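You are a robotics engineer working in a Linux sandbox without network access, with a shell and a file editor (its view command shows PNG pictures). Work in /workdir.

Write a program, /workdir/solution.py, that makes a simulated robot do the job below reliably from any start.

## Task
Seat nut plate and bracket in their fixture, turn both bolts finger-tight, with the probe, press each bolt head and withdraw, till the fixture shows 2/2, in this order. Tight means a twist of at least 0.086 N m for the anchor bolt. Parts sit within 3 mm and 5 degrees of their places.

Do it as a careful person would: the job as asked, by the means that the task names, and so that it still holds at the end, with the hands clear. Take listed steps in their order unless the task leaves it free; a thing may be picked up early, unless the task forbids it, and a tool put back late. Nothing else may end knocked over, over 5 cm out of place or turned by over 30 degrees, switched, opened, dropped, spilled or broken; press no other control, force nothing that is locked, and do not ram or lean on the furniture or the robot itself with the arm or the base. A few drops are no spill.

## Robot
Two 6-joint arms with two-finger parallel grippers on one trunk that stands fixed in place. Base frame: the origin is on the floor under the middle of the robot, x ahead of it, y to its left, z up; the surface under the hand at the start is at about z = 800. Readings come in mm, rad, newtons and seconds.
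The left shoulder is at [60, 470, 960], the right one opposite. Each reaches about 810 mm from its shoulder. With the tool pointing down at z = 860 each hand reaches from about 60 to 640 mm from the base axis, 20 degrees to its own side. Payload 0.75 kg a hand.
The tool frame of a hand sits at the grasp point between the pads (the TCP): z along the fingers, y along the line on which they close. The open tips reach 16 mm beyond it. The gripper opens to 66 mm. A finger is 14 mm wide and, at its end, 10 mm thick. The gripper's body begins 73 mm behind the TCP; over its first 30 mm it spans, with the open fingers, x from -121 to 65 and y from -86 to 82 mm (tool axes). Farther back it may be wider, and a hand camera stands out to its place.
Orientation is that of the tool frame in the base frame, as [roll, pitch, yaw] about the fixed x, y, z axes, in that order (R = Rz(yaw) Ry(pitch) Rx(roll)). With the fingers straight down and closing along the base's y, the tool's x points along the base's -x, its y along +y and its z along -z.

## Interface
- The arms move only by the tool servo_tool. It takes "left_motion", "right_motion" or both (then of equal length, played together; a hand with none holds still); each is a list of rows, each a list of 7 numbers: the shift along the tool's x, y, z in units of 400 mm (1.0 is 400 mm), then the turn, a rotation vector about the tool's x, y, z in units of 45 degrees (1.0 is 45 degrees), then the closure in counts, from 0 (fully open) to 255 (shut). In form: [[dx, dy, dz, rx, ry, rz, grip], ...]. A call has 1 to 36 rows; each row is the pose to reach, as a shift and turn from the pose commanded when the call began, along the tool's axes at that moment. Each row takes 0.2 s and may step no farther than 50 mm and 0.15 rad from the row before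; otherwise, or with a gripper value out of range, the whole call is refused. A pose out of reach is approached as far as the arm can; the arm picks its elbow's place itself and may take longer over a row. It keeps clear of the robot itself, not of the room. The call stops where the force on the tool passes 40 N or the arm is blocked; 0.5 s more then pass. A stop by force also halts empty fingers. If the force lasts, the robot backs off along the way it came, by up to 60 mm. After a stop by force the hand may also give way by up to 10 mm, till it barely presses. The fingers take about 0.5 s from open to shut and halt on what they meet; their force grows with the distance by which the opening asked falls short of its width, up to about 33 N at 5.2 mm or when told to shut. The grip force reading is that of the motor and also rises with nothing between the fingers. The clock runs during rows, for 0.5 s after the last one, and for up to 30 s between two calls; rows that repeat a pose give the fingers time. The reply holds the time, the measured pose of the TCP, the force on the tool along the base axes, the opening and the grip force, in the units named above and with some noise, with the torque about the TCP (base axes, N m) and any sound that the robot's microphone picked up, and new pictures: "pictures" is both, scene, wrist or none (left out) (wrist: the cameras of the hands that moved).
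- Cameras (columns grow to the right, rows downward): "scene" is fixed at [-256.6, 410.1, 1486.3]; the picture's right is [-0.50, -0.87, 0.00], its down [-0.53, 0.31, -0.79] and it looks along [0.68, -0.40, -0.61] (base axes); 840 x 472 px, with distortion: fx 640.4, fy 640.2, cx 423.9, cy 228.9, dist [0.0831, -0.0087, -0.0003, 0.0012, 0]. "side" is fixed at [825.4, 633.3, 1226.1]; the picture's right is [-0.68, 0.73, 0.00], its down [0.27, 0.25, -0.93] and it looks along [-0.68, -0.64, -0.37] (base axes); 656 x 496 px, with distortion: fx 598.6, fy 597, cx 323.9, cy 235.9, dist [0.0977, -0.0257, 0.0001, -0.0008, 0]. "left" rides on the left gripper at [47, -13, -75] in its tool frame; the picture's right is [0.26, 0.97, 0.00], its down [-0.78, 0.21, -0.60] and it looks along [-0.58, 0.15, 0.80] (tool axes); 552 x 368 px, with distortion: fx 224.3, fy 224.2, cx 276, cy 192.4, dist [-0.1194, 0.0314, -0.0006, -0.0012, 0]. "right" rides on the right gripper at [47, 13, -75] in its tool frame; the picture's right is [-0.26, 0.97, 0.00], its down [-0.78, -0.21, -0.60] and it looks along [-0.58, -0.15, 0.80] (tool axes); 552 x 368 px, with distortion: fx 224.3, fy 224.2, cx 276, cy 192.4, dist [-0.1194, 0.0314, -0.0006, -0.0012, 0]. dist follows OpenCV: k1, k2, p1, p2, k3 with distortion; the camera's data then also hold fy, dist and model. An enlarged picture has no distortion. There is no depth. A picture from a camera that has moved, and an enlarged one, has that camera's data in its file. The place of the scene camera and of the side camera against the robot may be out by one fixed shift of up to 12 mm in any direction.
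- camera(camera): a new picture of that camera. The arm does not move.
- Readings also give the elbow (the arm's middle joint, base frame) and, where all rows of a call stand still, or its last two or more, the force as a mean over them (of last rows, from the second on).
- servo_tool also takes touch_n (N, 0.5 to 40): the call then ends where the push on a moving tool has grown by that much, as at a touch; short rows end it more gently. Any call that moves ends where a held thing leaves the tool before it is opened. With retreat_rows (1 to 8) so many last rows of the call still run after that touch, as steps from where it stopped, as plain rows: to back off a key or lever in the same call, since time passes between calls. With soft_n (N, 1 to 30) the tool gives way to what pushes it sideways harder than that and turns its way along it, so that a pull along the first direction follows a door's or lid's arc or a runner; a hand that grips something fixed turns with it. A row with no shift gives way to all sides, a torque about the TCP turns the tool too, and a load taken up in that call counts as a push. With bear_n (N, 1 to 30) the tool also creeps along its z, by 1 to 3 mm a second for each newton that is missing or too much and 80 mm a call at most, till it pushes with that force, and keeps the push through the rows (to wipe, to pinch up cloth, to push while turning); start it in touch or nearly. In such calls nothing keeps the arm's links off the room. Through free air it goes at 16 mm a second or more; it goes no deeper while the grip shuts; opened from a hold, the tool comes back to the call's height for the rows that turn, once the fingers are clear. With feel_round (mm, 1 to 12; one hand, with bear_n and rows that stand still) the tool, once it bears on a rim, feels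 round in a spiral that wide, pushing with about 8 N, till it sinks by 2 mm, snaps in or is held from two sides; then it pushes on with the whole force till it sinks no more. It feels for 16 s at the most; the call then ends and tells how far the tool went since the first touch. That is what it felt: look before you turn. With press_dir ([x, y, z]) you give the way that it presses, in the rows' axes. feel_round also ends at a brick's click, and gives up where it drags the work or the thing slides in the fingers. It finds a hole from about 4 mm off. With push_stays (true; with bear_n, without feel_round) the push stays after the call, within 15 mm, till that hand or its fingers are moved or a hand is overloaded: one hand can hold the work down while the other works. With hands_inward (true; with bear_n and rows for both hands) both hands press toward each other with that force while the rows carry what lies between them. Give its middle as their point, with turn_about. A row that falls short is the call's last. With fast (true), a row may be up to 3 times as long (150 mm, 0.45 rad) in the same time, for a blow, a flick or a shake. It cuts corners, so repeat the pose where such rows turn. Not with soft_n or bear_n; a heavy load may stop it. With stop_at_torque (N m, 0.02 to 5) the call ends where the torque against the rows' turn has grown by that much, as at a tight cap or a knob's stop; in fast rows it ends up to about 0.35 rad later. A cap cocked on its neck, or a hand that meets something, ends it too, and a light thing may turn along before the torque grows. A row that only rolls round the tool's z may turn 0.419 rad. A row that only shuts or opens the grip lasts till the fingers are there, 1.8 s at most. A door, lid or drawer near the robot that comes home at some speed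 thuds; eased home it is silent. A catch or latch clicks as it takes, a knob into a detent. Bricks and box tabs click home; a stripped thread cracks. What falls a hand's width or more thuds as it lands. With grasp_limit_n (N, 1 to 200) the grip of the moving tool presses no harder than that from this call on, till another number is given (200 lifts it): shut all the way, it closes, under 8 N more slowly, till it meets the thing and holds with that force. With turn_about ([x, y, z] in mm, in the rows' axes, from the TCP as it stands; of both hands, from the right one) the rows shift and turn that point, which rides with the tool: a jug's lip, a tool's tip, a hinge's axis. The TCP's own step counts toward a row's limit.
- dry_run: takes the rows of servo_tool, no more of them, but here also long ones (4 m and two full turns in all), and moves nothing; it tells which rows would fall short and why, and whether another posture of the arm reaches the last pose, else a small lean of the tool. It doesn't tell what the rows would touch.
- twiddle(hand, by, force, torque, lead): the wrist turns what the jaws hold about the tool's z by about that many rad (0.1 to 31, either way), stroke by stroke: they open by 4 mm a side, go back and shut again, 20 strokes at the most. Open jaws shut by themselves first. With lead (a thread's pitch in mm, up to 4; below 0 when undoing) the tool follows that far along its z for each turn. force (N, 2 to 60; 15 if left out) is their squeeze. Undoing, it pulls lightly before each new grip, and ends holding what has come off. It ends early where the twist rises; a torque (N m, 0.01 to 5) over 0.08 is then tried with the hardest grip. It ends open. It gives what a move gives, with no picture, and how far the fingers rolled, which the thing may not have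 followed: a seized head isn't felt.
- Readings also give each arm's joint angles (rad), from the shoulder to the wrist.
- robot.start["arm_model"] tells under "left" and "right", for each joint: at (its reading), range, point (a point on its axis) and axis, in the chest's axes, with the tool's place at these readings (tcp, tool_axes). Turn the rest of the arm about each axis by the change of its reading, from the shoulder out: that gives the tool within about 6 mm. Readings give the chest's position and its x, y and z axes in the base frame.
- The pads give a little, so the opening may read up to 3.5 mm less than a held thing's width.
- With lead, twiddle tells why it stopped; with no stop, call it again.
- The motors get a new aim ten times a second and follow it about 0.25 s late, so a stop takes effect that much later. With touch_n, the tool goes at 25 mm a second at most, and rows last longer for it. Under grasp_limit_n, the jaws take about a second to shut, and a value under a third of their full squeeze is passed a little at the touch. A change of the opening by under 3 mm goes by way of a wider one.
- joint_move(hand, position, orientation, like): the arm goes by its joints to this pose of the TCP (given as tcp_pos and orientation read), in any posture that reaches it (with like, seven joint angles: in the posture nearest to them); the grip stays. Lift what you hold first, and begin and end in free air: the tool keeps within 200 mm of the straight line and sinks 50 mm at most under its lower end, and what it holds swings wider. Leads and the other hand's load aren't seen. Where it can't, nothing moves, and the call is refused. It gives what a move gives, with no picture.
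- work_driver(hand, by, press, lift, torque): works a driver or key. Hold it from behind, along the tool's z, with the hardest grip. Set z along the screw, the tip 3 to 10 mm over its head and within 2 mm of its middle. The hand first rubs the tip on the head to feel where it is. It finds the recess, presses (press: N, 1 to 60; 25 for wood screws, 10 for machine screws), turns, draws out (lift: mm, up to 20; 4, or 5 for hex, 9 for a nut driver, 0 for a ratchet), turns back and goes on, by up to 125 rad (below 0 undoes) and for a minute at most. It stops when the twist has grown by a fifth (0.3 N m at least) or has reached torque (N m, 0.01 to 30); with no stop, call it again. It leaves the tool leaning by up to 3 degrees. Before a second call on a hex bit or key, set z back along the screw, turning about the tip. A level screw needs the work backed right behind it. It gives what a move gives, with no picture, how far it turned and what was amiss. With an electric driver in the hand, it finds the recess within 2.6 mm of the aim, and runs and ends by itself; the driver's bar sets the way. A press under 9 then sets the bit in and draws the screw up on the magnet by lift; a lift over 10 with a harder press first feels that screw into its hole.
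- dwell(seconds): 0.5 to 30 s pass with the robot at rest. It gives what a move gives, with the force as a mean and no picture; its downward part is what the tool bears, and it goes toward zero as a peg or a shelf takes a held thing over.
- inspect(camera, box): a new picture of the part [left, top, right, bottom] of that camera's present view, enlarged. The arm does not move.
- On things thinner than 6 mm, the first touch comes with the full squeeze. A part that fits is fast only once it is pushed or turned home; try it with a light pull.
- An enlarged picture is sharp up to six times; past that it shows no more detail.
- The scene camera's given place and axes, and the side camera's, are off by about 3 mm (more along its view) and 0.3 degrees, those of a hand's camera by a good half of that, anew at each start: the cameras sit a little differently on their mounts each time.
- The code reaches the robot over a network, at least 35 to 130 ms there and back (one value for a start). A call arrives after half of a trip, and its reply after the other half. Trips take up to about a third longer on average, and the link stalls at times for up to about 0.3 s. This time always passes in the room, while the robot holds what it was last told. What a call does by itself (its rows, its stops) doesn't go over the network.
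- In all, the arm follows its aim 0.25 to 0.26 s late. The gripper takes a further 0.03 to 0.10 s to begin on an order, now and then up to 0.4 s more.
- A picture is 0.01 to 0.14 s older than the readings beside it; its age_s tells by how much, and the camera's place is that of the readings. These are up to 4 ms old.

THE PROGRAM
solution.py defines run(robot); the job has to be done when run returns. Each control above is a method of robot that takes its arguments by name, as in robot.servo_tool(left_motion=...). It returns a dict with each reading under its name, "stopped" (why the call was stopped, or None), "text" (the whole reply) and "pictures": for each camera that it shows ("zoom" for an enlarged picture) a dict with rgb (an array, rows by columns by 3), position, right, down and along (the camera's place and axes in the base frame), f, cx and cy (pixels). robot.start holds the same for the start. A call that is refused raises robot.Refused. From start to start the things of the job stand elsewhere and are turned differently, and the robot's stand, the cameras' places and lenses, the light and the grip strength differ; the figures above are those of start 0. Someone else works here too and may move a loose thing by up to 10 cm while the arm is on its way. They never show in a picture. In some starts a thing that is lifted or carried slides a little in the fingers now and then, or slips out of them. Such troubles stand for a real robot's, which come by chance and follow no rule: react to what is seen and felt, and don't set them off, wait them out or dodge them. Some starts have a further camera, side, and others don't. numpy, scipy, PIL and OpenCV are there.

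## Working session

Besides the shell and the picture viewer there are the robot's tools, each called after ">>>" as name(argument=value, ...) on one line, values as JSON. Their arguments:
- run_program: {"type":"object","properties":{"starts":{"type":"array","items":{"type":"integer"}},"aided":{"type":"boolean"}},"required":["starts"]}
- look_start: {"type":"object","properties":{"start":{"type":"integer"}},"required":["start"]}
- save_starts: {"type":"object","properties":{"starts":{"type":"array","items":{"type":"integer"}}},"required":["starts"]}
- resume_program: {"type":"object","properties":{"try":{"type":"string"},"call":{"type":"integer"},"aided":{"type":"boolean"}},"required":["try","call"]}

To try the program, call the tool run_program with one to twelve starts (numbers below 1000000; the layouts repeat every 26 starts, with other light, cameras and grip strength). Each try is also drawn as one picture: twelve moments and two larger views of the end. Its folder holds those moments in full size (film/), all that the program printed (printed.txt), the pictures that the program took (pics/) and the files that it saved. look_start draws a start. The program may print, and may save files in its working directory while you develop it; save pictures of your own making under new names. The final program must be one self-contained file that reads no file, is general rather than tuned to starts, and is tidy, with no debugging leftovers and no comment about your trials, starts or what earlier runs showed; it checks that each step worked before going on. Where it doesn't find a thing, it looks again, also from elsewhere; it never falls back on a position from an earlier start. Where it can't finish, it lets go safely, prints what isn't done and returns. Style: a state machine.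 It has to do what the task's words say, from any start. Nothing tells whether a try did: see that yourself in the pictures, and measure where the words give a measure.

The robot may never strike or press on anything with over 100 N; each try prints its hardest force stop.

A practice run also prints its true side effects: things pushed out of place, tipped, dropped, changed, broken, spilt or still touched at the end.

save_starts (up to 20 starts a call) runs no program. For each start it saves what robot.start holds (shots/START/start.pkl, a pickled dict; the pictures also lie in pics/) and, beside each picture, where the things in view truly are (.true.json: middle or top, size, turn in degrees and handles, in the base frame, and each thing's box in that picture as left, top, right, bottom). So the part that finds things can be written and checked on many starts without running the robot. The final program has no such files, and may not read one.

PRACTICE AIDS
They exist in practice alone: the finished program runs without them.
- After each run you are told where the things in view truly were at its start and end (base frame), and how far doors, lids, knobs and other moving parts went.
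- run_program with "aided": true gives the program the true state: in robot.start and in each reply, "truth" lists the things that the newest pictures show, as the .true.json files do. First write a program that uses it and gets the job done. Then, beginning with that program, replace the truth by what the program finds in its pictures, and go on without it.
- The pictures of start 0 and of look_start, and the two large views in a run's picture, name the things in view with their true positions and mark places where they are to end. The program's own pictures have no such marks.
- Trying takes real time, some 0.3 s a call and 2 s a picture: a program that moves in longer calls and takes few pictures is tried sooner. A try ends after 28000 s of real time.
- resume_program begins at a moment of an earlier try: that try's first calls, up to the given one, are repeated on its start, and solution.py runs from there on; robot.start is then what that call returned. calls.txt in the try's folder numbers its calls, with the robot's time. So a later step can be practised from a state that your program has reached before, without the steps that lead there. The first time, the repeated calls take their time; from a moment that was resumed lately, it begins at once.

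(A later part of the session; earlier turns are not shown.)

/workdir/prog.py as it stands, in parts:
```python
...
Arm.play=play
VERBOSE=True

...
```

>>> run_program(starts=[10,1,18,0,13,17], aided=true)

```text
start 10: the program ran to its end; ended at 1200 s after 573 calls; force stops 2, the hardest at 42 N; side effects: none; picture: runs/034_start10/film.png
truly, at the start (base frame, mm): nut plate middle [332.0, 404.0, 807.0], turned 28.0 degrees; anchor bracket middle [448.0, 494.0, 819.0], turned -98.0 degrees; anchor bolt middle [462.0, 229.0, 813.0], turned 103.0 degrees; anchor bolt middle [366.0, 96.0, 813.0], turned -75.0 degrees; probe middle [307.0, -63.0, 890.0], turned -99.0 degrees; bracket fixture middle [358.0, 240.0, 844.0], turned -90.0 degrees; shop rag middle [373.0, -192.0, 801.0]; left nest clamp middle [605.0, 481.0, 882.0], turned to 0.0 degrees (shut 0.0, open 100.0); battery charger plug middle [740.0, -280.0, 940.0], turned -90.0 degrees; alignment pin middle [545.0, 550.0, 827.0], turned -70.0 degrees; battery charger middle [660.0, -240.0, 823.0], turned -90.0 degrees; seat pan middle [629.0, 240.0, 843.0], turned -90.0 degrees; bolt block middle [305.0, 50.0, 811.0], turned -90.0 degrees; alignment pin middle [545.0, 585.0, 827.0], turned -90.0 degrees; battery charger cord middle [710.0, -275.0, 828.0]
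truly, at the end (base frame, mm): nut plate middle [340.0, 239.0, 819.0], turned -91.0 degrees; anchor bracket middle [347.0, 240.0, 845.0], turned -90.0 degrees; anchor bolt middle [340.0, 269.0, 827.0], turned 41.0 degrees; anchor bolt middle [340.0, 568.0, 811.0], turned -113.0 degrees; probe middle [307.0, -63.0, 890.0], turned -99.0 degrees; bracket fixture middle [358.0, 240.0, 844.0], turned -90.0 degrees; left nest clamp middle [605.0, 481.0, 882.0], turned to 0.0 degrees (shut 0.0, open 100.0); alignment pin middle [545.0, 550.0, 827.0], turned -70.0 degrees; alignment pin middle [545.0, 585.0, 827.0], turned -90.0 degrees; flange bolt middle [545.0, 665.0, 826.0], turned -44.0 degrees; shop rag middle [373.0, -192.0, 801.0]; flange bolt middle [545.0, 710.0, 826.0], turned -67.0 degrees; flange bolt middle [580.0, 665.0, 826.0], turned 25.0 degrees
truly, parts that move: left nest clamp turns from 0 (shut) to 100 (open) degrees: 0 at the start, 0 to 0 on the way, 0 at the end; right nest clamp turns from 0 (shut) to 100 (open) degrees: 0 at the start, 0 to 0 on the way, 0 at the end; right bench drawer slides from 0 (shut) to 330 (open) mm: 0 at the start, 0 to 0 on the way, 0 at the end; test bolt turns from 0 (shut) to 790 (open) degrees: 0 at the start, 0 to 0 on the way, 0 at the end
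Not done: bolts tight, heads pressed and 2/2 shown, probe put away

start 1: the program ran to its end; ended at 823 s after 375 calls; force stops 0; side effects: none; picture: runs/034_start1/film.png
truly, at the start (base frame, mm): nut plate middle [347.0, 129.0, 807.0], turned -143.0 degrees; anchor bracket middle [413.0, 261.0, 819.0], turned 145.0 degrees; anchor bolt middle [514.0, -76.0, 813.0], turned 123.0 degrees; anchor bolt middle [297.0, 2.0, 813.0], turned 58.0 degrees; probe middle [488.0, -250.0, 890.0], turned -152.0 degrees; bracket fixture middle [408.0, -10.0, 844.0], turned -90.0 degrees; bolt block middle [355.0, -200.0, 811.0], turned -90.0 degrees; left nest clamp middle [655.0, 231.0, 882.0], turned to 0.0 degrees (shut 0.0, open 100.0); alignment pin middle [595.0, 300.0, 827.0], turned -70.0 degrees; shop rag middle [423.0, -442.0, 801.0]; right nest clamp middle [655.0, -251.0, 882.0], turned to 0.0 degrees (shut 0.0, open 100.0); alignment pin middle [595.0, 335.0, 827.0], turned -90.0 degrees; right bench drawer middle [440.0, -50.0, 677.0], slid to 0.0 (shut 0.0, open 330.0); seat pan middle [679.0, -10.0, 843.0], turned -90.0 degrees; flange bolt middle [595.0, 415.0, 826.0], turned -44.0 degrees
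truly, at the end (base frame, mm): nut plate middle [390.0, -10.0, 819.0], turned 89.0 degrees; anchor bracket middle [397.0, -9.0, 845.0], turned -90.0 degrees; anchor bolt middle [514.0, -76.0, 813.0], turned 123.0 degrees; anchor bolt middle [390.0, 20.0, 827.0], turned 20.0 degrees; probe middle [488.0, -250.0, 890.0], turned -152.0 degrees; bracket fixture middle [408.0, -10.0, 844.0], turned -90.0 degrees; shop rag middle [423.0, -442.0, 801.0]; bolt block middle [355.0, -200.0, 811.0], turned -90.0 degrees; flange bolt middle [595.0, 460.0, 826.0], turned -67.0 degrees; flange bolt middle [595.0, 415.0, 826.0], turned -44.0 degrees; alignment pin middle [595.0, 335.0, 827.0], turned -90.0 degrees; flange bolt middle [630.0, 415.0, 826.0], turned 25.0 degrees; bolt tray middle [630.0, 460.0, 818.0], turned -90.0 degrees; alignment pin middle [595.0, 300.0, 827.0], turned -70.0 degrees
truly, parts that move: left nest clamp turns from 0 (shut) to 100 (open) degrees: 0 at the start, 0 to 0 on the way, 0 at the end; right nest clamp turns from 0 (shut) to 100 (open) degrees: 0 at the start, 0 to 0 on the way, 0 at the end; right bench drawer slides from 0 (shut) to 330 (open) mm: 0 at the start, 0 to 0 on the way, 0 at the end; test bolt turns from 0 (shut) to 790 (open) degrees: 0 at the start, 0 to 0 on the way, 0 at the end
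Not done: bolts tight, heads pressed and 2/2 shown, probe put away

start 18: the program ran to its end; ended at 889 s after 474 calls; force stops 1, the hardest at 40 N; side effects: none; picture: runs/034_start18/film.png
truly, at the start (base frame, mm): nut plate middle [285.0, 228.0, 807.0], turned 83.0 degrees; anchor bracket middle [397.0, 335.0, 819.0], turned 59.0 degrees; anchor bolt middle [436.0, 141.0, 813.0], turned -126.0 degrees; anchor bolt middle [455.0, -228.0, 813.0], turned 171.0 degrees; probe middle [448.0, -56.0, 890.0], turned 138.0 degrees; bracket fixture middle [358.0, 40.0, 844.0], turned -90.0 degrees; bolt block middle [305.0, -150.0, 811.0], turned -90.0 degrees; left nest clamp middle [605.0, 281.0, 882.0], turned to 0.0 degrees (shut 0.0, open 100.0); alignment pin middle [545.0, 350.0, 827.0], turned -70.0 degrees; right nest clamp middle [605.0, -201.0, 882.0], turned to 0.0 degrees (shut 0.0, open 100.0); right bench drawer middle [390.0, 0.0, 677.0], slid to 0.0 (shut 0.0, open 330.0); alignment pin middle [545.0, 385.0, 827.0], turned -90.0 degrees; seat pan middle [629.0, 40.0, 843.0], turned -90.0 degrees; shop rag middle [373.0, -392.0, 801.0]; flange bolt middle [545.0, 465.0, 826.0], turned -44.0 degrees
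truly, at the end (base frame, mm): nut plate middle [340.0, 40.0, 823.0], turned 91.0 degrees; anchor bracket middle [352.0, 40.0, 848.0], turned -90.0 degrees; anchor bolt middle [343.0, 70.0, 839.0], turned -95.0 degrees; anchor bolt middle [455.0, -228.0, 813.0], turned 171.0 degrees; probe middle [326.0, 459.0, 890.0], turned -172.0 degrees; bracket fixture middle [358.0, 40.0, 844.0], turned -90.0 degrees; shop rag middle [373.0, -392.0, 801.0]; flange bolt middle [545.0, 465.0, 826.0], turned -44.0 degrees; flange bolt middle [545.0, 510.0, 826.0], turned -67.0 degrees; flange bolt middle [545.0, 555.0, 826.0], turned -90.0 degrees; alignment pin middle [545.0, 385.0, 827.0], turned -90.0 degrees; flange bolt middle [580.0, 465.0, 826.0], turned 25.0 degrees; alignment pin middle [545.0, 350.0, 827.0], turned -70.0 degrees; flange bolt middle [580.0, 510.0, 826.0], turned 2.0 degrees; flange bolt middle [580.0, 555.0, 826.0], turned -21.0 degrees; bolt tray middle [580.0, 510.0, 818.0], turned -90.0 degrees
truly, parts that move: left nest clamp turns from 0 (shut) to 100 (open) degrees: 0 at the start, 0 to 0 on the way, 0 at the end; right nest clamp turns from 0 (shut) to 100 (open) degrees: 0 at the start, 0 to 0 on the way, 0 at the end; right bench drawer slides from 0 (shut) to 330 (open) mm: 0 at the start, 0 to 0 on the way, 0 at the end
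Not done: bolts tight, heads pressed and 2/2 shown, probe put away

start 0: the program ran to its end; ended at 1732 s after 763 calls; force stops 0; side effects: none; picture: runs/034_start0/film.png
truly, at the start (base frame, mm): nut plate middle [358.0, 317.0, 807.0], turned -150.0 degrees; anchor bracket middle [468.0, 298.0, 819.0], turned -97.0 degrees; anchor bolt middle [328.0, -121.0, 813.0], turned -2.0 degrees; anchor bolt middle [259.0, 26.0, 811.0], turned 131.0 degrees; probe middle [456.0, 145.0, 890.0], turned -64.0 degrees; bracket fixture middle [358.0, 140.0, 844.0], turned -90.0 degrees; bolt block middle [305.0, -50.0, 811.0], turned -90.0 degrees; right nest clamp middle [605.0, -101.0, 882.0], turned to 0.0 degrees (shut 0.0, open 100.0); shop rag middle [373.0, -292.0, 801.0]; right bench drawer middle [390.0, 100.0, 677.0], slid to 0.0 (shut 0.0, open 330.0); left nest clamp middle [605.0, 381.0, 882.0], turned to 0.0 degrees (shut 0.0, open 100.0); seat pan middle [630.0, 140.0, 843.0], turned -90.0 degrees
truly, at the end (base frame, mm): nut plate middle [340.0, 140.0, 819.0], turned 90.0 degrees; anchor bracket middle [347.0, 140.0, 845.0], turned -90.0 degrees; anchor bolt middle [398.0, 359.0, 813.0], turned 0.0 degrees; anchor bolt middle [340.0, 170.0, 827.0], turned -140.0 degrees; probe middle [326.0, 517.0, 890.0], turned -53.0 degrees; bracket fixture middle [358.0, 140.0, 844.0], turned -90.0 degrees; shop rag middle [373.0, -292.0, 801.0]; alignment pin middle [545.0, 485.0, 827.0], turned -90.0 degrees; alignment pin middle [545.0, 450.0, 827.0], turned -70.0 degrees; left nest clamp middle [605.0, 381.0, 882.0], turned to 0.0 degrees (shut 0.0, open 100.0); flange bolt middle [580.0, 565.0, 826.0], turned 25.0 degrees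; bolt tray middle [580.0, 610.0, 818.0], turned -90.0 degrees
truly, parts that move: right nest clamp turns from 0 (shut) to 100 (open) degrees: 0 at the start, 0 to 0 on the way, 0 at the end; right bench drawer slides from 0 (shut) to 330 (open) mm: 0 at the start, 0 to 0 on the way, 0 at the end; left nest clamp turns from 0 (shut) to 100 (open) degrees: 0 at the start, 0 to 0 on the way, 0 at the end; nutrunner trigger slides from 0 (shut) to 6 (open) mm: -0 at the start, -0 to -0 on the way, -0 at the end
Not done: bolts tight, heads pressed and 2/2 shown, probe put away

start 13: the program ran to its end; ended at 686 s after 263 calls; force stops 1, the hardest at 40 N; side effects: none; picture: runs/034_start13/film.png
truly, at the start (base frame, mm): nut plate middle [415.0, 304.0, 807.0], turned 72.0 degrees; anchor bracket middle [518.0, 231.0, 819.0], turned -94.0 degrees; anchor bolt middle [531.0, -104.0, 813.0], turned -48.0 degrees; anchor bolt middle [440.0, 140.0, 813.0], turned 109.0 degrees; probe middle [488.0, -281.0, 890.0], turned 40.0 degrees; bracket fixture middle [457.0, -10.0, 844.0], turned -90.0 degrees; bolt block middle [405.0, -200.0, 811.0], turned -90.0 degrees; left nest clamp middle [705.0, 230.0, 882.0], turned to 0.0 degrees (shut 0.0, open 100.0); alignment pin middle [645.0, 300.0, 827.0], turned -70.0 degrees; shop rag middle [473.0, -442.0, 801.0]; alignment pin middle [645.0, 335.0, 827.0], turned -90.0 degrees; right bench drawer middle [490.0, -50.0, 677.0], slid to 0.0 (shut 0.0, open 330.0)
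truly, at the end (base frame, mm): nut plate middle [439.0, -10.0, 819.0], turned 90.0 degrees; anchor bracket middle [447.0, -9.0, 845.0], turned -90.0 degrees; anchor bolt middle [531.0, -104.0, 813.0], turned -48.0 degrees; anchor bolt middle [440.0, 140.0, 813.0], turned 109.0 degrees; probe middle [488.0, -281.0, 890.0], turned 40.0 degrees; bracket fixture middle [457.0, -10.0, 844.0], turned -90.0 degrees; shop rag middle [473.0, -442.0, 801.0]; bolt block middle [405.0, -200.0, 811.0], turned -90.0 degrees; flange bolt middle [645.0, 460.0, 826.0], turned -67.0 degrees; flange bolt middle [645.0, 505.0, 826.0], turned -90.0 degrees; flange bolt middle [645.0, 415.0, 826.0], turned -44.0 degrees
truly, parts that move: left nest clamp turns from 0 (shut) to 100 (open) degrees: 0 at the start, 0 to 0 on the way, 0 at the end; right bench drawer slides from 0 (shut) to 330 (open) mm: 0 at the start, 0 to 0 on the way, 0 at the end; right nest clamp turns from 0 (shut) to 100 (open) degrees: 0 at the start, 0 to 0 on the way, 0 at the end
Not done: bolts tight, heads pressed and 2/2 shown, probe put away

start 17: the program ran to its end; ended at 794 s after 202 calls; force stops 0; side effects: none; picture: runs/034_start17/film.png
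truly, at the start (base frame, mm): nut plate middle [412.0, 238.0, 807.0], turned 52.0 degrees; anchor bracket middle [537.0, 215.0, 819.0], turned -80.0 degrees; anchor bolt middle [446.0, -197.0, 813.0], turned 21.0 degrees; anchor bolt middle [422.0, 52.0, 813.0], turned 50.0 degrees; probe middle [517.0, -156.0, 876.0], turned 92.0 degrees; bracket fixture middle [458.0, -60.0, 844.0], turned -90.0 degrees; bolt block middle [405.0, -250.0, 811.0], turned -90.0 degrees; alignment pin middle [645.0, 250.0, 827.0], turned -70.0 degrees; right bench drawer middle [490.0, -100.0, 677.0], slid to 0.0 (shut 0.0, open 330.0); left nest clamp middle [705.0, 181.0, 882.0], turned to 0.0 degrees (shut 0.0, open 100.0); alignment pin middle [645.0, 285.0, 827.0], turned -90.0 degrees; right nest clamp middle [705.0, -301.0, 882.0], turned to 0.0 degrees (shut 0.0, open 100.0); shop rag middle [473.0, -492.0, 801.0]; flange bolt middle [645.0, 365.0, 826.0], turned -44.0 degrees
truly, at the end (base frame, mm): nut plate middle [440.0, -60.0, 819.0], turned 90.0 degrees; anchor bracket middle [537.0, 215.0, 819.0], turned -80.0 degrees; anchor bolt middle [446.0, -197.0, 813.0], turned 21.0 degrees; anchor bolt middle [422.0, 52.0, 813.0], turned 50.0 degrees; probe middle [569.0, -320.0, 890.0], turned -4.0 degrees; bracket fixture middle [458.0, -60.0, 844.0], turned -90.0 degrees; shop rag middle [473.0, -492.0, 801.0]; bolt block middle [405.0, -250.0, 811.0], turned -90.0 degrees; flange bolt middle [645.0, 455.0, 826.0], turned -90.0 degrees; flange bolt middle [645.0, 410.0, 826.0], turned -67.0 degrees
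truly, parts that move: right bench drawer slides from 0 (shut) to 330 (open) mm: 0 at the start, 0 to 0 on the way, 0 at the end; left nest clamp turns from 0 (shut) to 100 (open) degrees: 0 at the start, 0 to 0 on the way, 0 at the end; right nest clamp turns from 0 (shut) to 100 (open) degrees: 0 at the start, 0 to 0 on the way, 0 at the end
Not done: bracket seated, bolts tight, heads pressed and 2/2 shown, probe put away
```

```bash
cd /workdir; for d in runs/034_*; do echo "== $d"; grep -E "STATE|SETBACK|Error|END|LEG" $d/log.txt | cut -c1-120 | sed 's/STATE //' | tr '\n' ';' | cut -c1-2200; echo; done
```

```text
== runs/034_start0
survey 0;seat_plate 88;LEG nut plate left cost 1.1  w 23.8 at [-0.  0. 23.] lean 0/1 0.2s;seat_plate 132;seat_bracket 138;LEG probe left cost 1.6 interim w 32 at [ -0.  -0. 120.] lean 0/0 13.2s;SETBACK the fingers missed the probe;seat_bracket 149;LEG probe left cost 1.6 interim w 32 at [  0.   0. 120.] lean 0/0 8.3s;LEG bracket left cost 6.8  w 3 at [30.  0. 38.] lean 0/0 3.8s;seat_bracket 236;start_bolt 242;LEG second bolt left cost 15.9 interim w 22 at [-12.   0.  16.] lean 16/25 10.4s;LEG second bolt left cost 5.6  w 16 at [-5. -1. 37.] lean 40/22 0.3s;start_bolt 310;tighten_bolt 316;SETBACK the second bolt is nowhere to be seen;tighten_bolt 551;start_bolt 634;LEG second bolt left cost 3.2  w 16 at [-5.  3. 36.] lean 24/24 0.4s;SETBACK the left arm is held up;start_bolt 637;LEG second bolt left cost 3.1  w 16 at [-5.  3. 36.] lean 24/24 0.2s;SETBACK the left hand rests on something;start_bolt 668;SETBACK the left hand rests on something;start_bolt 683;SETBACK the left hand rests on something;start_bolt 696;SETBACK the left hand rests on something;start_bolt 709;SETBACK the left hand rests on something;start_bolt 722;SETBACK the left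 hand rests on something;start_bolt 735;SETBACK the left hand rests on something;let_go 748;withdraw 762;END 763;

== runs/034_start1
survey 0;seat_plate 67;LEG nut plate left cost 2.2  w 23.8 at [-0.  2. 20.] lean 8/8 0.1s;seat_plate 115;seat_bracket 121;LEG bracket left cost 8.3  w 3 at [30.  3. 40.] lean 16/16 2.3s;seat_bracket 155;start_bolt 161;LEG first bolt left cost 0.4  w 16 at [-1.  2. 36.] lean 8/8 0.5s;start_bolt 203;tighten_bolt 209;SETBACK the first bolt is not home;tighten_bolt 347;start_bolt 350;SETBACK there is no way to grip the first bolt;start_bolt 350;SETBACK there is no way to grip the first bolt;start_bolt 353;SETBACK there is no way to grip the first bolt;start_bolt 356;SETBACK there is no way to grip the first bolt;start_bolt 359;SETBACK there is no way to grip the first bolt;start_bolt 362;SETBACK there is no way to grip the first bolt;start_bolt 365;SETBACK there is no way to grip the first bolt;start_bolt 368;SETBACK there is no way to grip the first bolt;let_go 371;withdraw 374;END 375;

== runs/034_start10
survey 0;seat_plate 65;LEG nut plate left cost 0.1  w 23.8 at [-0.  0. 20.] lean 0/0 0.2s;seat_plate 104;seat_bracket 110;LEG bracket left cost 3.7  w 3 at [30.  0. 38.] lean 0/0 2.1s;LEG bracket left cost 3.2  w 3 at [30. -0. 38.] lean 0/0 1.2s;seat_bracket 179;start_bolt 185;LEG second bolt left cost 0.3  w 16 at [ 2.  0. 36.] lean 8/8 0.3s;start_bolt 218;tighten_bolt 224;SETBACK the second bolt is not home;tighten_bolt 438;start_bolt 441;LEG second bolt left cost 0.2  w 16 at [ 0.  0. 36.] lean 0/0 0.3s;SETBACK the left hand rests on something;start_bolt 465;SETBACK the left arm stopped in row 2 (left hand): the force on the tool passed its limit at 42 N (the readings are from;start_bolt 478;SETBACK the left hand rests on something;start_bolt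 491;SETBACK the left hand rests on something;start_bolt 504;SETBACK the left hand rests on something;start_bolt 517;SETBACK the left arm stopped in row 2 (left hand): the force on the tool passed its limit at 40 N (the readings are from;start_bolt 530;SETBACK the left hand rests on something;start_bolt 545;SETBACK the left hand rests on something;let_go 558;withdraw 572;END 573;

== runs/034_start13
survey 0;seat_plate 65;LEG nut plate left cost 3.1  w 23.8 at [-0. -2. 20.] lean 8/8 0.2s;SETBACK the left arm stopped in row 4 (left hand): the force on the tool passed its limit at 40 N (the readings are from;seat_plate 87;seat_plate 114;seat_bracket 120;LEG bracket left cost 10.9  w 3 at [30.  5. 43.] lean 24/24 23.2s;SETBACK the left arm is held up;seat_bracket 154;LEG bracket left cost 10.5  w 3 at [30.  5. 43.] lean 24/24 25.6s;SETBACK the bracket is not where it was;seat_bracket 165;LEG bracket left cost 10.6  w 3 at [29.  5. 43.] lean 24/24 29.4s;seat_bracket 215;seat_bracket 226;start_bolt 232;SETBACK there is no way to grip the first bolt;start_bolt 232;SETBACK there is no way to grip the first bolt;start_bolt 235;SETBACK there is no way to grip the first bolt;start_bolt 238;SETBACK there is no way to grip the first bolt;start_bolt 241;SETBACK there is no way to grip the first bolt;start_bolt 244;SETBACK there is no way to grip the first bolt;start_bolt 247;SETBACK there is no way to grip the first bolt;start_bolt 250;SETBACK there is no way to grip the first bolt;start_bolt 253;SETBACK there is no way to grip the first bolt;start_bolt 256;SETBACK there is no way to grip the first bolt;let_go 259;withdraw 262;END 263;

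== runs/034_start17
survey 0;seat_plate 66;LEG nut plate left cost 8.8  w 23.8 at [ -0. -17.  22.] lean 24/24 1.6s;SETBACK the nut plate does not go down;seat_plate 104;seat_plate 129;seat_bracket 136;LEG probe right cost 11.3 interim w 32 at [ -7.  -1. 117.] lean 0/45 84.2s;SETBACK there is no way to grip the bracket;seat_bracket 171;SETBACK there is no way to grip the bracket;seat_bracket 174;SETBACK there is no way to grip the bracket;seat_bracket 177;SETBACK there is no way to grip the bracket;seat_bracket 180;SETBACK there is no way to grip the bracket;seat_bracket 183;SETBACK there is no way to grip the bracket;seat_bracket 186;SETBACK there is no way to grip the bracket;seat_bracket 189;SETBACK there is no way to grip the bracket;seat_bracket 192;SETBACK there is no way to grip the bracket;seat_bracket 195;SETBACK there is no way to grip the bracket;let_go 198;withdraw 201;END 202;

== runs/034_start18
survey 0;seat_plate 66;LEG nut plate left cost 0.2  w 23.8 at [-0.  0. 20.] lean 0/0 0.3s;seat_plate 103;seat_bracket 109;LEG bracket left cost 3.6  w 3 at [30. -0. 38.] lean 0/0 1.2s;seat_bracket 146;start_bolt 152;LEG second bolt left cost 0.3  w 16 at [-0.  0. 36.] lean 0/0 0.3s;SETBACK the second bolt does not go into its hole;start_bolt 262;SETBACK the second bolt does not go into its hole;start_bolt 354;SETBACK the left arm stopped in row 6 (left hand): the held thing left the tool; the commanded pose is now the measured ;start_bolt 358;LEG probe left cost 5.3 interim w 32 at [ -3.   5. 119.] lean 32/32 4.6s;SETBACK the left arm stopped in row 11 (left hand): the force on the tool passed its limit at 40 N (the readings are fro;start_bolt 408;SETBACK there is no way to grip the second bolt;start_bolt 428;SETBACK there is no way to grip the second bolt;start_bolt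 431;SETBACK there is no way to grip the second bolt;start_bolt 434;SETBACK there is no way to grip the second bolt;start_bolt 437;SETBACK there is no way to grip the second bolt;start_bolt 441;SETBACK there is no way to grip the second bolt;let_go 461;withdraw 464;SETBACK the left arm is held up;withdraw 470;END 474;
```

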